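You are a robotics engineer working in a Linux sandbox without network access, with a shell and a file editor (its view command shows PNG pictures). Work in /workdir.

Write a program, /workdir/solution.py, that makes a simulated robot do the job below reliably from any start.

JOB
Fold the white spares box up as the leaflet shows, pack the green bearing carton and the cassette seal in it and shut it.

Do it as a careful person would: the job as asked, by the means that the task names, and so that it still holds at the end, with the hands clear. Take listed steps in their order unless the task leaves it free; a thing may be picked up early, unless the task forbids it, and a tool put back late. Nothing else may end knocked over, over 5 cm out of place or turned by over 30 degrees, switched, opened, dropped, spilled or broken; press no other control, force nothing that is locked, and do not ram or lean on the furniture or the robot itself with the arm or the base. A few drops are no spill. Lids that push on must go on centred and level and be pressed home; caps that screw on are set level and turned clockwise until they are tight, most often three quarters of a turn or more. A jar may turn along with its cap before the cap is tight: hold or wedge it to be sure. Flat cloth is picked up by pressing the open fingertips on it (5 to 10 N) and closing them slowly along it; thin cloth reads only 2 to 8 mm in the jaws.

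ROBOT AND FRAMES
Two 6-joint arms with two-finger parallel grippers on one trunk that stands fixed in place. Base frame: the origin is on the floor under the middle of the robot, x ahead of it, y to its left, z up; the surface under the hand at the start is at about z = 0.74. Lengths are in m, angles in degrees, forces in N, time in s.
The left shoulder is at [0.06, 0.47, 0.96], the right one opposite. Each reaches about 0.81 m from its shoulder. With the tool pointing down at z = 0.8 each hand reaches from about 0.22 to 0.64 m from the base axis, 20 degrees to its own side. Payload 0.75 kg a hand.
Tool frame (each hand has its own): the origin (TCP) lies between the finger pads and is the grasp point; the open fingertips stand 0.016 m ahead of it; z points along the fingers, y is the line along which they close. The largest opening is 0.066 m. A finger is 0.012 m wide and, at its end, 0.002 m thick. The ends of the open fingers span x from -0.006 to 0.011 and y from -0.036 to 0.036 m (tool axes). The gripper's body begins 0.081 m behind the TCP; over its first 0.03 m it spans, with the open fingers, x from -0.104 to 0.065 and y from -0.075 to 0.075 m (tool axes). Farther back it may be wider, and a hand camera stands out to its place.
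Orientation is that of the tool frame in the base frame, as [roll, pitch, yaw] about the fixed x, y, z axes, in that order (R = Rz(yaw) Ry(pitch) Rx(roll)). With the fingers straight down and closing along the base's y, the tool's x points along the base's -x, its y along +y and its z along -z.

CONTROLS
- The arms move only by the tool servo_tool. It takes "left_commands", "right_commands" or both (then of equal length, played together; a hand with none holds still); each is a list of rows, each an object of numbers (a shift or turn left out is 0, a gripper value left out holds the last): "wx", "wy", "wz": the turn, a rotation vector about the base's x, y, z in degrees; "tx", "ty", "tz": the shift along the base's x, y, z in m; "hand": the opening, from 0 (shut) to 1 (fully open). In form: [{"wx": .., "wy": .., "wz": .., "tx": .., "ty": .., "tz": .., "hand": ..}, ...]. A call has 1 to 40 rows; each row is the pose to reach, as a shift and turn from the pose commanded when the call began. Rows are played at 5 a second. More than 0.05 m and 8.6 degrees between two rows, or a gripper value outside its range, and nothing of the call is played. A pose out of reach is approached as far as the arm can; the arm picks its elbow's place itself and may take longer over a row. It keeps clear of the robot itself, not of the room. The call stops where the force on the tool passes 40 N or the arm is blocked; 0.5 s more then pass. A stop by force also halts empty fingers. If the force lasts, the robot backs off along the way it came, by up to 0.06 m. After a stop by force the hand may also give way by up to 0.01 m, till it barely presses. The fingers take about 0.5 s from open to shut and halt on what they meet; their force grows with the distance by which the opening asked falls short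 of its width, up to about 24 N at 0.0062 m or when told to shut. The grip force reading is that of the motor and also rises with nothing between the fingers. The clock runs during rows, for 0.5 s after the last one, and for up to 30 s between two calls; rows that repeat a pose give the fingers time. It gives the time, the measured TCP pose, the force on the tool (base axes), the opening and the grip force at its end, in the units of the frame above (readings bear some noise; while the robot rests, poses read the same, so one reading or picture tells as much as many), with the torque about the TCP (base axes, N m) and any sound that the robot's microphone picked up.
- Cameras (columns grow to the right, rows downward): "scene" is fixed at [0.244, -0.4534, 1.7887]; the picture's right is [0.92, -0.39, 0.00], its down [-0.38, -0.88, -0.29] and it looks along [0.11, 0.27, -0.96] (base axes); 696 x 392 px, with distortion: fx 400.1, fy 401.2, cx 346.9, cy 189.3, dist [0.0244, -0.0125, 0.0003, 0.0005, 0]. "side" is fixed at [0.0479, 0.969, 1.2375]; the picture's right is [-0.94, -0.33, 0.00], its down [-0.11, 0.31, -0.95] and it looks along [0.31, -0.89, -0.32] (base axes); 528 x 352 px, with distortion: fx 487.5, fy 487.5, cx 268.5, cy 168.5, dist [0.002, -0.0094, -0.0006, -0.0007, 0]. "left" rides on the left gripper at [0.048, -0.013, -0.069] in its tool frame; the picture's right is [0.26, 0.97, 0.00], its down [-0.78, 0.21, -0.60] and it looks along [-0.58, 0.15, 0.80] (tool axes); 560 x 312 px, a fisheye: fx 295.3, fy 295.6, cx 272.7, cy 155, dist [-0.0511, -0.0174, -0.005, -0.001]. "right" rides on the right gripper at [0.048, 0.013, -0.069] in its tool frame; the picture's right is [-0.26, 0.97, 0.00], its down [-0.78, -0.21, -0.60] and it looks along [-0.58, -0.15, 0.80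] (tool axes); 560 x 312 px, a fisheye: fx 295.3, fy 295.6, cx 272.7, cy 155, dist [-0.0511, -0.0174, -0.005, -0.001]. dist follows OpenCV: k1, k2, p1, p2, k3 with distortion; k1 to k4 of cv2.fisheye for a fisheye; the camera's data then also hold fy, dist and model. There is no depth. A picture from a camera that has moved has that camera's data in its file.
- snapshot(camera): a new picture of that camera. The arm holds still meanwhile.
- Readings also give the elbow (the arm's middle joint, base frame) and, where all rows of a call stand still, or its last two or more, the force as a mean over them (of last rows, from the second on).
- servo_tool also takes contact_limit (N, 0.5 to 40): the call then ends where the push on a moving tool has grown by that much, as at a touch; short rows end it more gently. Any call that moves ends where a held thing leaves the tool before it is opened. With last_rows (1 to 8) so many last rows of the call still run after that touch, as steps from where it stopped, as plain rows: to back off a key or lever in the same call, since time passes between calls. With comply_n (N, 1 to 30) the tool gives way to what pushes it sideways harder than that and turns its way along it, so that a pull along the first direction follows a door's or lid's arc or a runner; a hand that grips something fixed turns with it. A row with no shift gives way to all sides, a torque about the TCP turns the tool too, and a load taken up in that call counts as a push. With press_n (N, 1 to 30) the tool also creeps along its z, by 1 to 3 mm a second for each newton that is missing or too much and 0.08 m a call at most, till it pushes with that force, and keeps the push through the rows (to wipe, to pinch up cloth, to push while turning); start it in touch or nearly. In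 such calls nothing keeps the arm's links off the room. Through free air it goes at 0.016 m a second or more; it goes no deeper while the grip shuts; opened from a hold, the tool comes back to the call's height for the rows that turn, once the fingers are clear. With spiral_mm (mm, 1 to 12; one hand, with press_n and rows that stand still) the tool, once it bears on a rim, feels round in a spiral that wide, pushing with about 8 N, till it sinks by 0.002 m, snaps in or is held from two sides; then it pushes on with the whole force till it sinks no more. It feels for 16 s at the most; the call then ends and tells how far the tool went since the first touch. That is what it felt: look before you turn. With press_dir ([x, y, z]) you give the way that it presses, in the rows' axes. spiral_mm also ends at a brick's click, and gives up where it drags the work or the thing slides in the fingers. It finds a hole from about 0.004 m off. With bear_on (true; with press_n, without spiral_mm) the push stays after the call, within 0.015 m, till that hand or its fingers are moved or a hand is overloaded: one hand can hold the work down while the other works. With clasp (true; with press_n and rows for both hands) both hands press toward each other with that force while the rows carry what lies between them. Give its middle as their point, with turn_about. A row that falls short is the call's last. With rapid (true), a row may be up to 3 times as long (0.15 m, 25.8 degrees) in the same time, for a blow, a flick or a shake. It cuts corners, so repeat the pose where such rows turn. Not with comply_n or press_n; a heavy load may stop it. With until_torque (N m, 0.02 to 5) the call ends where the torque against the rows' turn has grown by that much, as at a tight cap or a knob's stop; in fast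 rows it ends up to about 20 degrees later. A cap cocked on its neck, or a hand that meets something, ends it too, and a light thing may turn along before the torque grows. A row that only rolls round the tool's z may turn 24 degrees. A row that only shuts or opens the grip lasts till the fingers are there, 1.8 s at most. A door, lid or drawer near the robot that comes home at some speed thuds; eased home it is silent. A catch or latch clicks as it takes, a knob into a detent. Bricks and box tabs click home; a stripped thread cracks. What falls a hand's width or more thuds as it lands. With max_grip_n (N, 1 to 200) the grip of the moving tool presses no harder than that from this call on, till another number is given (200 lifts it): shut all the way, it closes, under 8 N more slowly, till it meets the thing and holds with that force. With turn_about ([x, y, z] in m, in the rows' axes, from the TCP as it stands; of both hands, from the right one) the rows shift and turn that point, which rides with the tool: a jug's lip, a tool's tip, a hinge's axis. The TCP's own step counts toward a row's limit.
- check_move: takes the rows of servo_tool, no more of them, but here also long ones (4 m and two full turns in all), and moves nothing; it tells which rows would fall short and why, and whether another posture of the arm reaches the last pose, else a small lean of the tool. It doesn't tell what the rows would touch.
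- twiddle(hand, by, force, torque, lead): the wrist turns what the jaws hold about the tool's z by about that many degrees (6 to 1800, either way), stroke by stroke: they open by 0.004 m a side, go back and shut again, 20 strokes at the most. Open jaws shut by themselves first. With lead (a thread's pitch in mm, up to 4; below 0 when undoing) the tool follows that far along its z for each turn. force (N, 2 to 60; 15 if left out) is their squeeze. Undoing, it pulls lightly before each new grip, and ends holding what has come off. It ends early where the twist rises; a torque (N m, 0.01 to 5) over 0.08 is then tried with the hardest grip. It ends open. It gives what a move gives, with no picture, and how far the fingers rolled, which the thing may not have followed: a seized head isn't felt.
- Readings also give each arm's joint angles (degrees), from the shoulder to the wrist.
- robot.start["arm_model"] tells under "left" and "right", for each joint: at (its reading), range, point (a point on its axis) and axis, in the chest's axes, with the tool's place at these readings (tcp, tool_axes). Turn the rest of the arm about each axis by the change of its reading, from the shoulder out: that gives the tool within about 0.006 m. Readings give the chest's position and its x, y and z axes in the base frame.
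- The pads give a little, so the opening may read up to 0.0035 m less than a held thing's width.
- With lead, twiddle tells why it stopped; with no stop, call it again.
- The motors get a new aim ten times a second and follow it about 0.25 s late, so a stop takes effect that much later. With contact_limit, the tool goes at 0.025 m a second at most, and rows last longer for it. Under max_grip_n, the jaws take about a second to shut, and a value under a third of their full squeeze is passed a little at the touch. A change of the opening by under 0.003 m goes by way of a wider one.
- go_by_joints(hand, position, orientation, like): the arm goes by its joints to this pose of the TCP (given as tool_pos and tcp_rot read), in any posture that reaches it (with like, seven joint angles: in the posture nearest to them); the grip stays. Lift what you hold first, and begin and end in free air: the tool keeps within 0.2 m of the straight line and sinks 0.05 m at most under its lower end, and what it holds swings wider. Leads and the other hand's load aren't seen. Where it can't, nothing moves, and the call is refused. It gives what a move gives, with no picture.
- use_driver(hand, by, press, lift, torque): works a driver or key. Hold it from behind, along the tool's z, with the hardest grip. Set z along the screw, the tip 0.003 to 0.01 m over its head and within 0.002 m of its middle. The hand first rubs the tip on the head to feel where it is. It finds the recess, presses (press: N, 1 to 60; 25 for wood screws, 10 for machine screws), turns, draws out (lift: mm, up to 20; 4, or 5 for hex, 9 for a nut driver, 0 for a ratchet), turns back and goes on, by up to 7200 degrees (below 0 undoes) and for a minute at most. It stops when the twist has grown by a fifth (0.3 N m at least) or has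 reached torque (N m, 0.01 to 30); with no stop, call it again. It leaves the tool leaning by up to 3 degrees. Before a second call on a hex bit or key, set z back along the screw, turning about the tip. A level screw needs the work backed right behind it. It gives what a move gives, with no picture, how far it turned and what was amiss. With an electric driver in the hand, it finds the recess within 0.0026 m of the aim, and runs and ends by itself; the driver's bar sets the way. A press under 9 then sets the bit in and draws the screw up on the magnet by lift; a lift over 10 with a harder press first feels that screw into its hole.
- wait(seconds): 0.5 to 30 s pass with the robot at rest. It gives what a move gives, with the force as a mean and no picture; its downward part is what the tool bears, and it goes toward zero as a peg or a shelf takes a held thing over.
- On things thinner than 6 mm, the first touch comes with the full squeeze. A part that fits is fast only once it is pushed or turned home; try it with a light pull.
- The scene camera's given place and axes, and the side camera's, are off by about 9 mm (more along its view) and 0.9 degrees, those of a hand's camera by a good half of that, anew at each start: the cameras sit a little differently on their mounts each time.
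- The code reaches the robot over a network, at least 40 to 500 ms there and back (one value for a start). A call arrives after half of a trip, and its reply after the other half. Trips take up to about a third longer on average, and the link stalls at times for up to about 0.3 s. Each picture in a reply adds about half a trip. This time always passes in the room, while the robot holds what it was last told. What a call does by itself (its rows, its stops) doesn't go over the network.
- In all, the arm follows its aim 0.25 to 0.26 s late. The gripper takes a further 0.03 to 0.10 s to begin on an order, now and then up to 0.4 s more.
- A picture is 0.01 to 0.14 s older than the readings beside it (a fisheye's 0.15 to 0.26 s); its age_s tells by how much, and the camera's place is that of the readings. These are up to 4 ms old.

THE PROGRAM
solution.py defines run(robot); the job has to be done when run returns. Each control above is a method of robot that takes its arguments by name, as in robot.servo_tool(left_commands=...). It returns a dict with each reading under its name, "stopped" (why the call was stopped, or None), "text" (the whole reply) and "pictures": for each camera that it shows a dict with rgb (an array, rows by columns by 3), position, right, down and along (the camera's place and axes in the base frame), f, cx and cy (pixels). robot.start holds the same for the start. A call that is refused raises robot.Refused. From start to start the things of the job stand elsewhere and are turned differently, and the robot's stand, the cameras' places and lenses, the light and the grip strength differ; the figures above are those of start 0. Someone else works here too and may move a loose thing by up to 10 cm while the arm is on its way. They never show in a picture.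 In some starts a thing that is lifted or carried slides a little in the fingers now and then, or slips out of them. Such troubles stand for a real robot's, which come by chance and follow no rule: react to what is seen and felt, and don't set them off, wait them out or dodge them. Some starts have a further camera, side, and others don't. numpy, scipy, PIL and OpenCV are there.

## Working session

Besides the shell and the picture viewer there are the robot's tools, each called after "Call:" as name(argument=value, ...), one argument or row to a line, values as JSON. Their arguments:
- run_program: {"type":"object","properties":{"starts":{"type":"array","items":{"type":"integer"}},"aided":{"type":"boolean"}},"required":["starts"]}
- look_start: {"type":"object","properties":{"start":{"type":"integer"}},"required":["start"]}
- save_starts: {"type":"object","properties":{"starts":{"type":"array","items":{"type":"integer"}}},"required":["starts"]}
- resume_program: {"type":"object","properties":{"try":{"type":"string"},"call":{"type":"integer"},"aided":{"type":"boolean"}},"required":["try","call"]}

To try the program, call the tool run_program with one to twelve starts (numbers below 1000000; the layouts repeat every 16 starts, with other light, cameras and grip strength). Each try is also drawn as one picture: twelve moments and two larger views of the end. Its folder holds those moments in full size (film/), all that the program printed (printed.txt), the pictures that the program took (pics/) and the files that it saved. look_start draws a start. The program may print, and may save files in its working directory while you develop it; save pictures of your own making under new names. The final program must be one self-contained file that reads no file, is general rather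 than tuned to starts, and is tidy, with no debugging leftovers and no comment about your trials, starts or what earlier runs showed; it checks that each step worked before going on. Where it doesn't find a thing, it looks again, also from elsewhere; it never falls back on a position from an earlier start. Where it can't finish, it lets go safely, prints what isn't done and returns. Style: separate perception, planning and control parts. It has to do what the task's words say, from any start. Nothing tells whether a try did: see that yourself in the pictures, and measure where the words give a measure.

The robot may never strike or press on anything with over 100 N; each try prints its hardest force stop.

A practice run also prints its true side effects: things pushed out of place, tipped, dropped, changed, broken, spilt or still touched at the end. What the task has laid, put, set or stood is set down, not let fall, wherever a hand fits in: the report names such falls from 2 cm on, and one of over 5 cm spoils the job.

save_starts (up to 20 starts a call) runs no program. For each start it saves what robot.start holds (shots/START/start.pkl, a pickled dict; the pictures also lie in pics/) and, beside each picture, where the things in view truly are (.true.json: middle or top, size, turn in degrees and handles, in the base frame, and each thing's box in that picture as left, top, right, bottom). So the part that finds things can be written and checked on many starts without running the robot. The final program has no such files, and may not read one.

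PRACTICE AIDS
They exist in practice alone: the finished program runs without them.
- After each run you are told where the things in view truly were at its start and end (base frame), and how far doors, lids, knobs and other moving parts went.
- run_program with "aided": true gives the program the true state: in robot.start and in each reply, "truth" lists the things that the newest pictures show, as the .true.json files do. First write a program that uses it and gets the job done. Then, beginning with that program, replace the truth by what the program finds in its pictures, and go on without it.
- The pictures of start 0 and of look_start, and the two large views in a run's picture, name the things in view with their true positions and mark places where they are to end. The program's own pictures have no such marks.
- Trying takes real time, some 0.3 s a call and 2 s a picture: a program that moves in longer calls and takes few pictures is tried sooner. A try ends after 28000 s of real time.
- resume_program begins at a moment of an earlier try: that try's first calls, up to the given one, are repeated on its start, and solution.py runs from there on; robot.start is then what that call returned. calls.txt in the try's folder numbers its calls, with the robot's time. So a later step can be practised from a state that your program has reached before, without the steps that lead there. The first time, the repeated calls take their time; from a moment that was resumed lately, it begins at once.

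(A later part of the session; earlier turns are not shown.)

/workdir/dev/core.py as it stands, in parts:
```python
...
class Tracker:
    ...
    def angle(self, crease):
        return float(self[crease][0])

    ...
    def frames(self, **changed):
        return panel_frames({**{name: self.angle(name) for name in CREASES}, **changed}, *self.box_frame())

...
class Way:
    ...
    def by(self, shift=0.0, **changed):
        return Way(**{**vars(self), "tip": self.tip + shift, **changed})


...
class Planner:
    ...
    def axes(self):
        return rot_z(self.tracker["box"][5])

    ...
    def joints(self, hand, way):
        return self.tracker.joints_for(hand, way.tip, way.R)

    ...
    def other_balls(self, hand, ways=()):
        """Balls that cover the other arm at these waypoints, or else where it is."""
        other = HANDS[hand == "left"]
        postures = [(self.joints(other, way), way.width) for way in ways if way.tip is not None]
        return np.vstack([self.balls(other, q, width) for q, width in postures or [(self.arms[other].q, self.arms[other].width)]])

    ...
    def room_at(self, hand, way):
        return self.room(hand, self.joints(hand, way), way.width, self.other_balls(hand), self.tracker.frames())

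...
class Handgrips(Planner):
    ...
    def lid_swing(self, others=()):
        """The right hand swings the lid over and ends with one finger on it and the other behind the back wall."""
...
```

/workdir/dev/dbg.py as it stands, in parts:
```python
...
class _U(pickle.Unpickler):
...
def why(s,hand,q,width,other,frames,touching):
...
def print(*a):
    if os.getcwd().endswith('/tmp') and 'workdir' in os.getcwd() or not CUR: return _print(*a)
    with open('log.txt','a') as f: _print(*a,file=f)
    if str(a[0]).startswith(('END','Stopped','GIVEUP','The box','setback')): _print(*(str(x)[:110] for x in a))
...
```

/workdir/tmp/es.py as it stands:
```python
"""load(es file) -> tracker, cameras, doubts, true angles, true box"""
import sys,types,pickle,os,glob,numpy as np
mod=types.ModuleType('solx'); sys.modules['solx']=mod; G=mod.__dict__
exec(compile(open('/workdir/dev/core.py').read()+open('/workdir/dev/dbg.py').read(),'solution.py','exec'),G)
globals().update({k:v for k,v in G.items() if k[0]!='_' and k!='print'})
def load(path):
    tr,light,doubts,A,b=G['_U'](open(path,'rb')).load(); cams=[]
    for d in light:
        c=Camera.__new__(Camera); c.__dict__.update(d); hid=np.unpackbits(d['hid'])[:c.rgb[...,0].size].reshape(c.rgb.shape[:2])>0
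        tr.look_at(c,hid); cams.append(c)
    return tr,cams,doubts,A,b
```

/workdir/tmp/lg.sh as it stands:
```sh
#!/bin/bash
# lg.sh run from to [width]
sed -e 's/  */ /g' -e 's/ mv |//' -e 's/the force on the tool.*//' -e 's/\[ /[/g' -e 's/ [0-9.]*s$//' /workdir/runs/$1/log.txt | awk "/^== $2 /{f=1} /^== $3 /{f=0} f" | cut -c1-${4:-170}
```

```bash
cd /workdir/tmp; cat tab.py; python tab.py 066 10,11,12,13,14,15,16,17 "back,lid,flap"; cat ../dev/dbg.py
```

```text
import sys,re,glob,pickle
from es import G
run=sys.argv[1]; steps=list(map(int,sys.argv[2].split(','))); keys=sys.argv[3].split(',')
for d in sorted(glob.glob(f'/workdir/runs/{run}_*')):
    calls={int(l.split()[1]):int(re.search(r'call (\d+)',l)[1]) for l in open(d+'/log.txt') if l.startswith('== ')}
    es=sorted((int(f[-7:-4]),f) for f in glob.glob(d+'/es_*.pkl')); out=d[-2:]
    for k in steps:
        if k not in calls: continue
        f=[f for n,f in es if n<=calls.get(k+1,9999)][-1]
        tr,_,_,A,b=G['_U'](open(f,'rb')).load()
        out+=f' |{k}: '+' '.join(f"{A[x]:.0f}" if x in A else '?' for x in keys)
    print(out)
29 |10: -0 12 0 |11: 34 18 -0 |12: 33 17 1 |13: 35 18 -2 |14: 38 19 55 |15: 38 19 55 |16: 38 18 55 |17: 88 ? ?
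56 |10: -0 11 0 |11: 35 18 -0 |12: 33 17 -1 |13: 34 17 -4 |14: 37 18 54 |15: 37 18 54 |16: 37 18 54 |17: 88 ? ?
82 |10: -0 12 0 |11: 35 18 -0 |12: 34 18 -1 |13: 36 19 -4 |14: 39 19 54 |15: 39 19 54 |16: 39 19 54 |17: 88 ? ?
08 |10: -0 12 0 |11: 35 18 -0 |12: 33 17 1 |13: 34 18 -6 |14: 41 25 53 |15: 40 25 53 |16: 40 24 53 |17: 88 ? ?
03 |10: -0 12 0 |11: 34 18 -0 |12: 33 18 -3 |13: 36 18 -4 |14: 38 19 54 |15: 38 18 54 |16: 38 18 54 |17: 88 ? ?
09 |10: -0 12 0 |11: 35 19 -0 |12: 34 18 0 |13: 35 15 -3 |14: 38 16 53 |15: 38 16 53 |16: 38 15 53 |17: 88 ? ?
67 |10: -0 12 0 |11: 33 17 -0 |12: 32 17 -1 |13: 34 18 -6 |14: 37 27 53 |15: 37 26 53 |16: 37 26 53 |17: 88 ? ?
70 |10: -0 12 0 |11: 33 17 -0 |12: 32 17 -1 |13: 34 18 -2 |14: 36 27 52 |15: 36 27 52 |16: 36 26 52 |17: 88 ? ?
08 |10: -0 12 0 |11: 33 18 -0 |12: 32 18 -0 |13: 32 18 1 |14: 37 19 54 |15: 36 18 54 |16: 36 18 54 |17: 88 ? ?
77 |10: 8 -2 1 |11: 35 9 1 |12: 34 8 -1 |13: 36 9 -3 |14: 38 27 52 |15: 38 26 52 |16: 38 26 52 |17: ? ? ?
78 |10: -0 12 0 |11: 34 18 -0 |12: 33 17 -2 |13: 35 18 -1 |14: 39 18 54 |15: 39 18 54 |16: 39 18 54 |17: 88 ? ?
79 |10: 8 -2 1 |11: 35 8 0 |12: 33 8 1 |13: 36 8 0 |14: 36 8 56 |15: 36 8 56 |16: 36 8 56 |17: 0 3 58


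# ---- development aids
import pickle, time, glob, os, traceback
np.set_printoptions(precision=4,suppress=True,linewidth=170)
TRUE={'front wall':'front','wall top':'rim','inner wall':'inner','back wall':'back','lid':'lid','lid flap':'flap','left side':'far','right side':'near','left front ear':'far front ear','right front ear':'near front ear','left back ear':'far back ear','right back ear':'near back ear','left lid wing':'far wing','right lid wing':'near wing'}
def things(o):
    t=o.get('truth',[]); return t['things'] if isinstance(t,dict) else t
def true_angles(o): return {TRUE[t['name'][17:]]:t['now'] for t in things(o) if t['name'][17:] in TRUE}
def true_box(o):
    for t in things(o):
        if t['name']=='white spares box': return np.array([*t['centre'],wrap(t['yaw']-180),t['tilt']])
def short(n): return ''.join(w[0] for w in n.split()) if ' ' in n else n
def overlay(tr,cams,scale=2):
    out=[];k=0; ag=tr.agree
    for cam in cams:
        im=cv2.resize(cam.rgb[...,::-1].copy(),None,fx=scale,fy=scale,interpolation=cv2.INTER_CUBIC)
        idx,px,mark=cam.marks
        for u,a,m in zip(px,ag[k:k+len(idx)],mark): cv2.circle(im,tuple(((u+.5)*scale-.5).round().astype(int)),1,[(0,255,0),(255,255,0),(255,0,0),(0,255,255)][m] if a else (0,0,255),-1)
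        k+=len(idx); out.append(im)
    return out
class Logged:
    def __init__(s,robot,n=0): s.r=robot; s.start=robot.start; s.Refused=robot.Refused; s.n=n; s.pics={}
    def __getattr__(s,name):
        def f(**k):
            o=getattr(s.r,name)(**k); s.n+=1
            if name=='snapshot': s.pics[k['camera']]=o
            if o.get('stopped') or any(w in o['text'] for w in('sound','reach','heard','click')): print('   !',s.n,(o.get('stopped') or '')[:80],[l[:90] for l in o['text'].split('\n') if not l.startswith(('left_','right_','chest','time','stop')) and 'joints allow' not in l])
            return o
        return f
CUR=[]; SHOWN={}; VERB=[1]; KEEP=[1]
def N(): return CUR[0].motion.robot.n
_est=Tracker.estimate
def _est2(s,cams,doubts):
    if not CUR: return _est(s,cams,doubts)
    o=CUR[0].motion.robot.pics.get('scene',{}); A=true_angles(o); b=true_box(o)
    if KEEP[0]:
        light=[{k:v for k,v in vars(c).items() if k not in('tints','warm','plain','light','marks')}|{'hid':np.packbits(np.isnan(c.light))} for c in cams]
        pickle.dump((s,light,doubts,A,b),open(f'es_{N():03d}.pkl','wb'))
    t=time.time(); e=_est(s,cams,doubts)
    sh=[]
    for c in cams:
        er,H,w=s.measure_box(c,0.003,F_PANEL>=0); m=c.marks[2]!=GROOVE; sh.append(f'{c.name[0]}{((np.abs(er)<2)&(w>0))[m].mean() if m.any() else 0:.2f}/{m.sum()}')
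    out=f'{N():4d}  est {" ".join(sh)} box {(s.x[PLACE]*[1e3,1e3,1]).round(1)}'
    if b is not None: out+=f' err {((s.x[PLACE]-b[[0,1,3]])*[1e3,1e3,1]).round(1)}'
    for k in CREASES:
        if k in doubts or abs(s.angle(k)-A.get(k,s.angle(k)))>5: out+=f' {short(k)}={s.angle(k):.0f}~{s.spread(k)[0]:.1f}'+(f'({share(e,k):.2f})' if k in doubts else '')+(f'T{A[k]:.0f}' if k in A else '')
    print(out+f' {time.time()-t:.1f}s'); return e
Tracker.estimate=_est2
_fb=Tracker.fit_box
def save(c,tag):
    rb=c.motion.robot; rep=c.motion.reply; c.motion.robot=c.motion.reply=None
    c.saved_at=rep.get('time_s',0); pickle.dump((c,rb.n),open(f'ck_{tag}.pkl','wb')); c.motion.robot,c.motion.reply=rb,rep
class _U(pickle.Unpickler):
    def find_class(s,m,n): return globals()[n] if n in globals() and not m.startswith(('numpy','scipy','builtins')) else super().find_class(m,n)
def _dumps_ok():
    import sys,types
    m=Tracker.__module__
    if m not in sys.modules or not hasattr(sys.modules[m],'Tracker'):
        mod=types.ModuleType('solx'); mod.__dict__.update(globals()); sys.modules['solx']=mod
        for v in list(globals().values()):
            if isinstance(v,type) and v.__module__==m: v.__module__='solx'
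def begin(robot,ck=None):
    _dumps_ok(); CUR.clear()
    if ck:
        c,n=_U(open(ck,'rb')).load()
        c.motion.robot=Logged(robot,n); c.motion.reply=robot.start
    else: c=Job(Logged(robot))
    CUR.append(c); return c
def where(c,tag='',hands=HANDS):
    s=f'{N():4d}    {tag}'
    for h in hands:
        p=c.plan.local(c.motion.pose(h)[0]); a=c.plan.local(c.motion.aim(h)[0]); s+=f' | {h[0]} {p.round().astype(int)} e{(p-a).round(1)} F{c.arms[h].force.round().astype(int)} w{c.arms[h].width*1e3:.0f}'
    A=true_angles(c.motion.reply); b=true_box(c.motion.reply)
    if A: s+=' '+' '.join(f'{short(k)}={v:.0f}' for k,v in sorted(A.items()) if abs(v-SHOWN.get(k,0))>1.6)+(f' [{b[0]*1e3:.0f} {b[1]*1e3:.0f} {b[2]*1e3:.0f} {b[3]:.0f} {b[4]:.0f}]' if b is not None else '')
    SHOWN.update({k:v for k,v in A.items() if abs(v-SHOWN.get(k,0))>1.6}); print(s)
_call=Motion.call; _move=Motion.move; INFREE=[0]
def _move2(s,speed=0.12,spin=28,free=(),**paths):
    if free or not CUR or not VERB[0]: return _move(s,speed,spin,free,**paths)
    if len(paths)==1 and VERB[0]>1:
        (h,ways),=paths.items()
        for k in range(0,len(ways),VERB[0]-1): _move(s,speed,spin,free,**{h:ways[k:k+VERB[0]-1]}); where(CUR[0],f'w{k}',[h])
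        return
    _move(s,speed,spin,free,**paths); where(CUR[0],'mv',list(paths))
Motion.move=_move2
_learn=Arm.learn; LAGS=[]; _send=Motion.send
def _learn2(s,before):
    t0=s.told; ad=s.adrift; _learn(s,before)
    LAGS.append((s.hand,N() if CUR else 0,ad,before,s.q.copy(),s.aim.copy(),s.lag.copy(),t0,s.told))
    if CUR and os.path.exists('log.txt'): pickle.dump(LAGS,open('lags.pkl','wb'))
Arm.learn=_learn2
def why(s,hand,q,width,other,frames,touching):
    balls,(middles,turns,halves)=s.balls(hand,q,width),s.blocks; G={'joints':(Kinematics.margin(q)/1000,0)}
    def put(k,a): G[k]=(a.min(),int(a.argmin()))
    put('other',(np.linalg.norm(balls[:,None,:3]-other[:,:3],axis=2)-balls[:,3:]-other[:,3]).min(1)-.012)
    o=np.linalg.norm(np.maximum(np.abs(np.einsum("bki,kij->bkj",balls[:,None,:3]-middles,turns))-halves,0),axis=2)-balls[:,3:]+s.leeway
    for k in range(o.shape[1]): put(f'block{k}',o[:,k])
    if touching: balls=balls.copy(); balls[FINGER_BALLS,3]=-1
    put('table',balls[:,2]-balls[:,3]-TABLE_Z)
    for name,(R,t) in frames.items():
        sp=(balls[:,:3]-t)@R; b=np.maximum((sp@PANELS[name].normals.T-PANELS[name].limits).max(1),0); put(name,np.hypot(b,sp[:,2])-balls[:,3]-CARD/2)
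    return ' '.join(f'{k}:{v[0]*1e3:.0f}(b{v[1]})' for k,v in sorted(G.items(),key=lambda e:e[1])[:2])
_choose=Planner.choose
def _choose2(s,hand,options,others=(),touching=True):
    t=time.time(); who=traceback.extract_stack()[-2].name
    try: r=_choose(s,hand,options,others,touching)
    except Setback:
        print('        choose',who,hand,'failed',round(s.least_room))
        other=s.other_balls(hand,others)
        res=sorted(((min(rs:=[s.room(hand,s.joints(hand,w),w.width,other,f,touching) for w,f in p]),i,rs,p) for i,(_,_,p) in enumerate(options)),key=lambda e:-e[0])
        for _,i,rs,p in res[:2]:
            j=int(np.argmin(rs)); print('          option',i,np.round(rs),'worst q',s.joints(hand,p[j][0]).round(),'tip',s.local(p[j][0].tip).round(),why(s,hand,s.joints(hand,p[j][0]),p[j][0].width,other,p[j][1],touching))
        raise
    way=r if isinstance(r,Way) else r[0]; R=s.axes().T@way.R
    d=f'{who} {hand} room {s.least_room:.0f} tilt {np.degrees(np.arccos(np.clip(-R[2,2],-1,1))):.0f} to {bearing_of(R[:,2]):.0f} br {bearing_of(-R[:,0]):.0f}'
    if d!=SHOWN.get(who) and (s.least_room<VERB[0]*6 or VERB[0]>1):
        other=s.other_balls(hand,others); p=[o[2] for o in options if o[1] is r][0]; w,f=min(p,key=lambda e:s.room(hand,s.joints(hand,e[0]),e[0].width,other,e[1],touching))
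        print(f'        {d} tip {s.local(way.tip).round()} {s.local(r[-1].tip).round() if who=='packing' else ''} {why(s,hand,s.joints(hand,w),w.width,other,f,touching)} ({time.time()-t:.1f}s)')
    SHOWN[who]=d; return r
Planner.choose=_choose2
_find=Item.find
def _find2(s,cam,limits,within=np.inf):
    r=_find(s,cam,limits,within)
    if CUR:
        T=[t for t in things(CUR[0].motion.robot.pics.get(cam.name,{})) if s.name in t['name']]
        if cam.name!='scene' or not r or SHOWN.get(s.name) is None or np.abs(SHOWN[s.name]-s.place)[:2].max()>.004:
            print(f'{N():4d}    {s.name} by {cam.name}: {r} q{s.quality:.2f}',s.place,'true',(T[0]['centre'],T[0].get('yaw')) if T else '')
        SHOWN[s.name]=s.place
    return r
Item.find=_find2
_co=Job.carry_out
def _co2(s,step):
    k=[x.name for x in s.steps()].index(step.name)
    if 'time_s' not in s.motion.reply: s.motion.call('wait',seconds=0.5)
    save(s,str(k)); TRIED[0]=0
    print(f'== {k} {step.name}: call {N()} t={s.motion.reply.get("time_s",0):.2f}'); _co(s,step)
    if k>=STOP[0]: raise GiveUp('asked to stop')
Job.carry_out=_co2; STOP=[99]
_att=Job.attempt; TRIED=[0]; CAP=[99]
def _att2(s,action,doubts):
    if TRIED[0]>=CAP[0]: raise GiveUp('tries used')
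    _att(s,action,doubts); TRIED[0]+='move_box' not in action.__code__.co_names
Job.attempt=_att2
_print=print
def print(*a):
    if os.getcwd().endswith('/tmp') and 'workdir' in os.getcwd() or not CUR: return _print(*a)
    with open('log.txt','a') as f: _print(*a,file=f)
    if str(a[0]).startswith(('END','Stopped','GIVEUP','The box','setback')): _print(*(str(x)[:110] for x in a))
def which(robot,runs):
    t=robot.start.get('time_s',0); best=[]
    for run in runs.split():
        for d in glob.glob(f'/workdir/runs/{run}*'):
            for l in open(d+'/log.txt' if os.path.exists(d+'/log.txt') else d+'/printed.txt'):
                if l.startswith('== '): k=int(l.split()[1]); best.append((abs(float(l.split('t=')[-1])-t),f'{d}/ck_{k}.pkl',k))
    return min(best)[1:]
def auto(ck=None,stop=99,verb=1,steps=99,tries=99):
    def run(robot):
        STOP[0]=stop; VERB[0]=verb; CAP[0]=tries
        path,k=which(robot,ck) if isinstance(ck,str) else ck(robot) if ck else (None,0); c=begin(robot,path); print('from',path)
        if not ck: c.run()
        else:
            try:
                for step in c.steps()[k:k+steps]: c.carry_out(step)
            except GiveUp as e: print('GIVEUP',e)
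        save(c,'end'); print('END call',N(),'t',c.motion.reply.get('time_s'),{short(k):round(c.tracker.angle(k)) for k in CREASES})
    return run
```

```bash
cd /workdir/tmp; cat es.py; cat > t1.py <<'E'
from es import G
import numpy as np, glob
globals().update({k:v for k,v in G.items() if not k.startswith('__')})
for d in ['066_start79','066_start78','066_start67','066_start6009','066_start7008','066_start1029']:
    c,n=_U(open(f'/workdir/runs/{d}/ck_17.pkl','rb')).load()
    p=c.plan; tr=c.tracker
    ways=p.lid_swing()
    out=f"{d} back {tr.angle('back'):.0f} lid {tr.angle('lid'):.0f}"
    for off in (0,20,40,60,80):
        w=ways[1].by(-off/1000*p.axes()[:,1]); q=p.joints('right',w)
        out+=f" | {off}: {p.room_at('right',w):.0f} {why(p,'right',q,w.width,p.other_balls('right'),tr.frames(),True)}"
    print(out)
E
python t1.py; ./lg.sh 066_start78 17 99; ./lg.sh 066_start79 10 11
```

```text
"""load(es file) -> tracker, cameras, doubts, true angles, true box"""
import sys,types,pickle,os,glob,numpy as np
mod=types.ModuleType('solx'); sys.modules['solx']=mod; G=mod.__dict__
exec(compile(open('/workdir/dev/core.py').read()+open('/workdir/dev/dbg.py').read(),'solution.py','exec'),G)
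globals().update({k:v for k,v in G.items() if k[0]!='_' and k!='print'})
def load(path):
    tr,light,doubts,A,b=G['_U'](open(path,'rb')).load(); cams=[]
    for d in light:
        c=Camera.__new__(Camera); c.__dict__.update(d); hid=np.unpackbits(d['hid'])[:c.rgb[...,0].size].reshape(c.rgb.shape[:2])>0
        tr.look_at(c,hid); cams.append(c)
    return tr,cams,doubts,A,b
        lid_swing right room 1 tilt 46 to 90 br 180 tip [  -0. -202.   22.]  table:1(b8) joints:26(b0) (0.0s)
066_start79 back 31 lid 14 | 0: -27 lid:-27(b4) table:1(b8) | 20: -19 lid:-19(b10) table:1(b8) | 40: -6 lid:-4(b10) flap:0(b10) | 60: -6 table:1(b8) lid:10(b10) | 80: -6 table:1(b8) joints:22(b0)
066_start78 back 42 lid 17 | 0: -11 lid:-11(b8) table:15(b3) | 20: 6 lid:6(b8) table:15(b3) | 40: 8 table:15(b3) lid:24(b8) | 60: 8 table:15(b3) joints:26(b0) | 80: 8 table:15(b3) joints:25(b0)
066_start67 back 38 lid 25 | 0: -7 lid:-7(b8) table:14(b3) | 20: 8 lid:10(b8) table:14(b3) | 40: 8 table:14(b3) joints:27(b0) | 60: 8 table:14(b3) joints:26(b0) | 80: 8 table:14(b3) joints:24(b0)
066_start6009 back 39 lid 14 | 0: -18 lid:-18(b19) table:10(b3) | 20: -2 lid:-2(b19) table:10(b3) | 40: 4 table:10(b3) lid:14(b19) | 60: 4 table:10(b3) joints:26(b0) | 80: 4 table:10(b3) joints:25(b0)
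066_start7008 back 42 lid 12 | 0: -17 lid:-17(b14) table:13(b3) | 20: -1 lid:-1(b14) flap:13(b14) | 40: 6 table:13(b3) lid:15(b14) | 60: 6 table:13(b3) joints:26(b0) | 80: 6 table:13(b3) joints:25(b0)
066_start1029 back 38 lid 18 | 0: -12 lid:-12(b3) table:12(b8) | 20: 4 lid:4(b3) table:12(b8) | 40: 5 table:12(b8) lid:21(b3) | 60: 5 table:12(b8) joints:27(b0) | 80: 5 table:12(b8) joints:26(b0)
== 17 shut the lid: call 510 t=1455.90
 front_stop left room -1 tilt 24 to -90 br 0 tip [0. 132. 30.] flap:-1(b10) joints:12(b0) (0.0s)
 513 est s0.93/354 l0.69/62 box [349.2 -127.2 19.5] err [-1.8 -2.2 -0.5] flap=43~0.0T54
 516 l [0 132 30] e[0.3 -0.1 0.1] F[-4 7 3] w60 [351 -126 741 20 0]
 519 est s0.91/301 r0.64/33 box [350. -129.2 19.6] err [-2. -2.2 -0.4] fw=96~0.7T90
 521 r [-1 -94 56] e[-1. -6. -0.3] F[5 -4 -1] w51 back=90 fbe=90 lid=50 nbe=90 [352 -128 741 20 0]
 tuck left room 5 tilt 16 to -90 br 0 tip [-0. 49. 210.] joints:5(b0) block7:53(b5) (0.1s)
 527 est s0.77/150 l0.67/72 box [347.8 -124.2 19.5] err [-1.2 -0.2 -0.5] lid=57~0.9(0.78)T55 flap=43~0.0T54 fbe=85~1.0T90 fw=96~0.9T90 nbe=85~1.0T90
 529 l [0 57 178] e[-0.3 0.5 3.9] F[5 -8 3] w57 | r [0 -90 56] e[-0.7 3.5 -1. ] F[2 1 3] w52 lid=56 [349 -124 741 20 0]
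 530 l [-1 66 152] e[-0.8 0.6 -0.5] F[8 -14 0] w58 | r [-1 -90 55] e[-1.8 3.7 -1.4] F[-1 0 1] w52 flap=56 lid=57 [349 -124 741 20 0]
 531 l [-1 74 124] e[-0.5 0.5 0.2] F[8 -13 0] w58 | r [-2 -88 55] e[-2.5 5.7 -1.7] F[0 -1 1] w52 flap=61 lid=64 [349 -124 741 20 0]
 532 l [-1 70 104] e[-0.9 -1.9 2.3] F[3 -7 -2] w49 | r [-2 -85 56] e[-2.8 8.9 -0.6] F[2 -3 2] w52 flap=85 lid=69 [349 -123 741 20 0]
 533 l [-1 68 92] e[-0.8 -1.4 1.3] F[5 -5 -2] w42 | r [-3 -85 56] e[-3. 9. -0.5] F[-1 -5 2] w52 flap=105 lid=73 [348 -123 741 20 0]
 534 l [0 70 80] e[-0.5 -1.1 1. ] F[4 -6 -4] w42 | r [-2 -85 56] e[-2.9 9. -0.6] F[0 -5 2] w52 lid=77 [348 -123 741 20 0]
 535 l [0 73 67] e[-0.2 -1.2 0.7] F[0 2 8] w43 | r [-3 -85 56] e[-3. 9.1 -0.6] F[-1 -5 2] w52 flap=101 lid=81 [348 -123 741 20 0]
 536 l [0 81 67] e[0.2 0.7 -1.4] F[-5 8 2] w48 | r [-4 -88 55] e[-4.3 5.6 -2.1] F[-3 -1 3] w52 back=87 flap=91 lid=86 [347 -122 741 20 0]
 537 l [-1 87 60] e[-1.3 0.6 -1.4] F[6 -10 -3] w60 | r [-4 -88 55] e[-4.3 5.6 -2.2] F[-3 0 3] w52 lid=88 [347 -122 741 20 0]
 538 l [-1 89 41] e[-0.9 1.8 -2.5] F[1 -1 5] w60 | r [-4 -88 54] e[-4.2 5.6 -2.3] F[-2 0 2] w52 flap=86 lid=94 [347 -122 741 20 0]
 540 l [-1 90 39] e[-0.7 2.3 -4.2] F[1 -2 8] w60 [347 -122 741 20 0]
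 546 est s0.87/261 box [345.4 -123.8 19.7] err [-1.6 -1.8 -0.3] back=88~0.7(0.98)T88 lid=94~1.4(0.98) flap=56~2.8(0.93)
 546 bearing carton by scene: False q0.35 [0.3769 -0.1383 18. ] true ([0.372, -0.133, 0.753], 19.0)
 546 cassette seal by scene: False q0.35 [0.3136 -0.0889 0. ] true ([0.312, -0.084, 0.751], -145.0)
 548 est s0.86/256 r0.82/146 box [345.4 -123.7 19.7] err [-1.6 -1.7 -0.3] back=88~0.6(0.95)T88 lid=94~1.4(0.95) flap=56~2.9(0.93)
 550 est s0.86/256 r0.79/105 box [345.4 -123.7 19.7] err [-1.6 -1.7 -0.3] back=87~0.5(0.98)T88 lid=94~1.4(0.98) flap=55~3.0(0.93)
The box is folded, packed and shut.
END call 551 t 1565.3 {'front': 90, 'rim': 86, 'inner': 93, 'back': 87, 'lid': 94, 'flap': 55, 'far': 89, 'ffe': 90, 'fbe': 85, 'fw': 96, 'near': 89, 'nfe': 90, 'nbe': 85
== 10 crease the lid: call 328 t=946.30
 331 est s0.96/229 l0.98/42 box [380.2 -133.2 4.1] err [3.2 2.8 1.1]
 336 l [-7 28 6] e[-0.7 0. 1. ] F[0 4 20] w0 front=89 [377 -136 741 3 0]
 340 est s0.95/244 r1.00/61 box [377.5 -130. 4.2] err [2.5 3. 1.2]
 343 r [0 -367 8] e[0.3 -2.8 2. ] F[-3 0 19] w65 [374 -132 741 3 0]
 344 r [0 -354 9] e[-0.1 0.9 1. ] F[5 -10 2] w66 [374 -132 741 3 0]
 345 r [1 -352 41] e[1.1 1.5 2.7] F[-1 -7 -4] w66 lid=5 [374 -131 741 3 0]
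 347 r [1 -337 40] e[0.7 16.1 1.3] F[2 0 4] w66 lid=-0 [374 -131 741 4 0]
 352 est s0.93/295 box [375.1 -125.4 4.6] err [3.1 2.6 0.6] back=-3~1.2(0.99)T0 lid=4~1.4(0.98)T-0 flap=-0~0.9(0.96)T1
 354 est s0.93/295 r0.93/163 box [375. -125.4 4.6] err [3. 2.6 0.6] back=-1~0.8(0.94)T0 lid=2~0.9(0.94)T-0 flap=-0~0.8(0.95)T1
 358 est s0.96/229 l0.95/42 box [375.2 -125.3 4.5] err [3.2 2.7 0.5]
 361 l [-33 34 6] e[-1.7 -1.5 2.1] F[7 -14 15] w0 [372 -127 741 4 0]
 365 est s0.95/230 r0.98/59 box [372.8 -121.3 4.6] err [2.8 2.7 0.6]
 367 r [-3 -366 8] e[-3.3 -2.2 2. ] F[-2 -1 25] w65 [370 -123 741 4 0]
 368 r [0 -351 9] e[-0.1 3.4 1.5] F[3 -10 -1] w66 [370 -121 741 4 0]
 369 r [2 -349 41] e[2.3 1.3 2.1] F[0 -10 -5] w66 lid=5 [370 -120 741 4 0]
 371 r [2 -336 41] e[1.6 14.9 1.8] F[2 -2 4] w66 lid=-0 [370 -120 741 4 0]
 376 est s0.94/294 box [371.6 -115.9 5.1] err [2.6 2.1 1.1] back=-0~1.3(0.99)T8 lid=9~1.6(0.98)T-2 flap=-1~0.9(0.96)T1
 378 est s0.94/294 r0.93/165 box [371.5 -115.9 5.1] err [2.5 2.1 1.1] back=2~1.1(0.94)T8 lid=6~1.4(0.93)T-2 flap=-1~0.8(0.95)T1
 380 est s0.94/294 r0.98/124 box [371.5 -115.9 5.1] err [2.5 2.1 1.1] back=5~0.9(0.98)T8 lid=3~1.2(0.98)T-2 flap=-0~0.9(0.98)T1
```

```bash
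cd /workdir/tmp; ls ../runs/066_start79/pics | sed -n 1,400p | awk -F_ '$1>=545 && $1<=562' | grep png; cat ov.py
```

```text
549_scene.png
550_left.png
553_left.png
556_scene.png
559_left.png
561_scene.png
562_left.png
from es import *
import sys,cv2
def draw(tr,cam,angles,scale,crop=True):
    tr.place(cam); fr=tr.frames(**angles)
    im=cv2.resize(np.clip(cam.rgb[...,::-1]*1.5,0,255).astype(np.uint8),None,fx=scale,fy=scale,interpolation=cv2.INTER_CUBIC)
    k,p,px,n,m=tr.features(cam,fr)
    for u,mm in zip(px,m): cv2.circle(im,tuple(((u+.5)*scale-.5).round().astype(int)),1,[(0,255,0),(255,255,0),(255,0,0),(0,255,255)][mm],-1)
    if crop:
        lo=np.maximum((px.min(0)-15)*scale,0).astype(int); hi=((px.max(0)+15)*scale).astype(int); im=im[lo[1]:hi[1],lo[0]:hi[0]]
    return im
def tile(ims,cols):
    h=max(i.shape[0] for i in ims); w=max(i.shape[1] for i in ims)
    ims=[np.pad(i,((0,h-i.shape[0]),(0,w-i.shape[1]),(0,0))) for i in ims]; ims+=[ims[0]*0]*(-len(ims)%cols)
    return np.vstack([np.hstack(ims[i:i+cols]) for i in range(0,len(ims),cols)])
if __name__=='__main__':
    ims=[]
    for f in sys.argv[1:]:
        tr,cams,doubts,A,b=load('/workdir/runs/'+f); tr.estimate(cams,doubts)
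        A={'lid':94.4,**A}
        c=cams[-1]; s=2 if c.fisheye else 4
        ims+=[draw(tr,c,{},s),draw(tr,c,A,s)]
    cv2.imwrite('ov.png',tile(ims,2))
```

```bash
cd /workdir/tmp; python ov.py 066_start79/es_557.pkl 066_start79/es_559.pkl 066_start79/es_380.pkl; python -c "
import cv2; im=cv2.imread('ov.png'); print(im.shape); s=1500/im.shape[1]; cv2.imwrite('ov.png',cv2.resize(im,None,fx=s,fy=s,interpolation=cv2.INTER_AREA))"
```

```text
(3051, 1856, 3)
```

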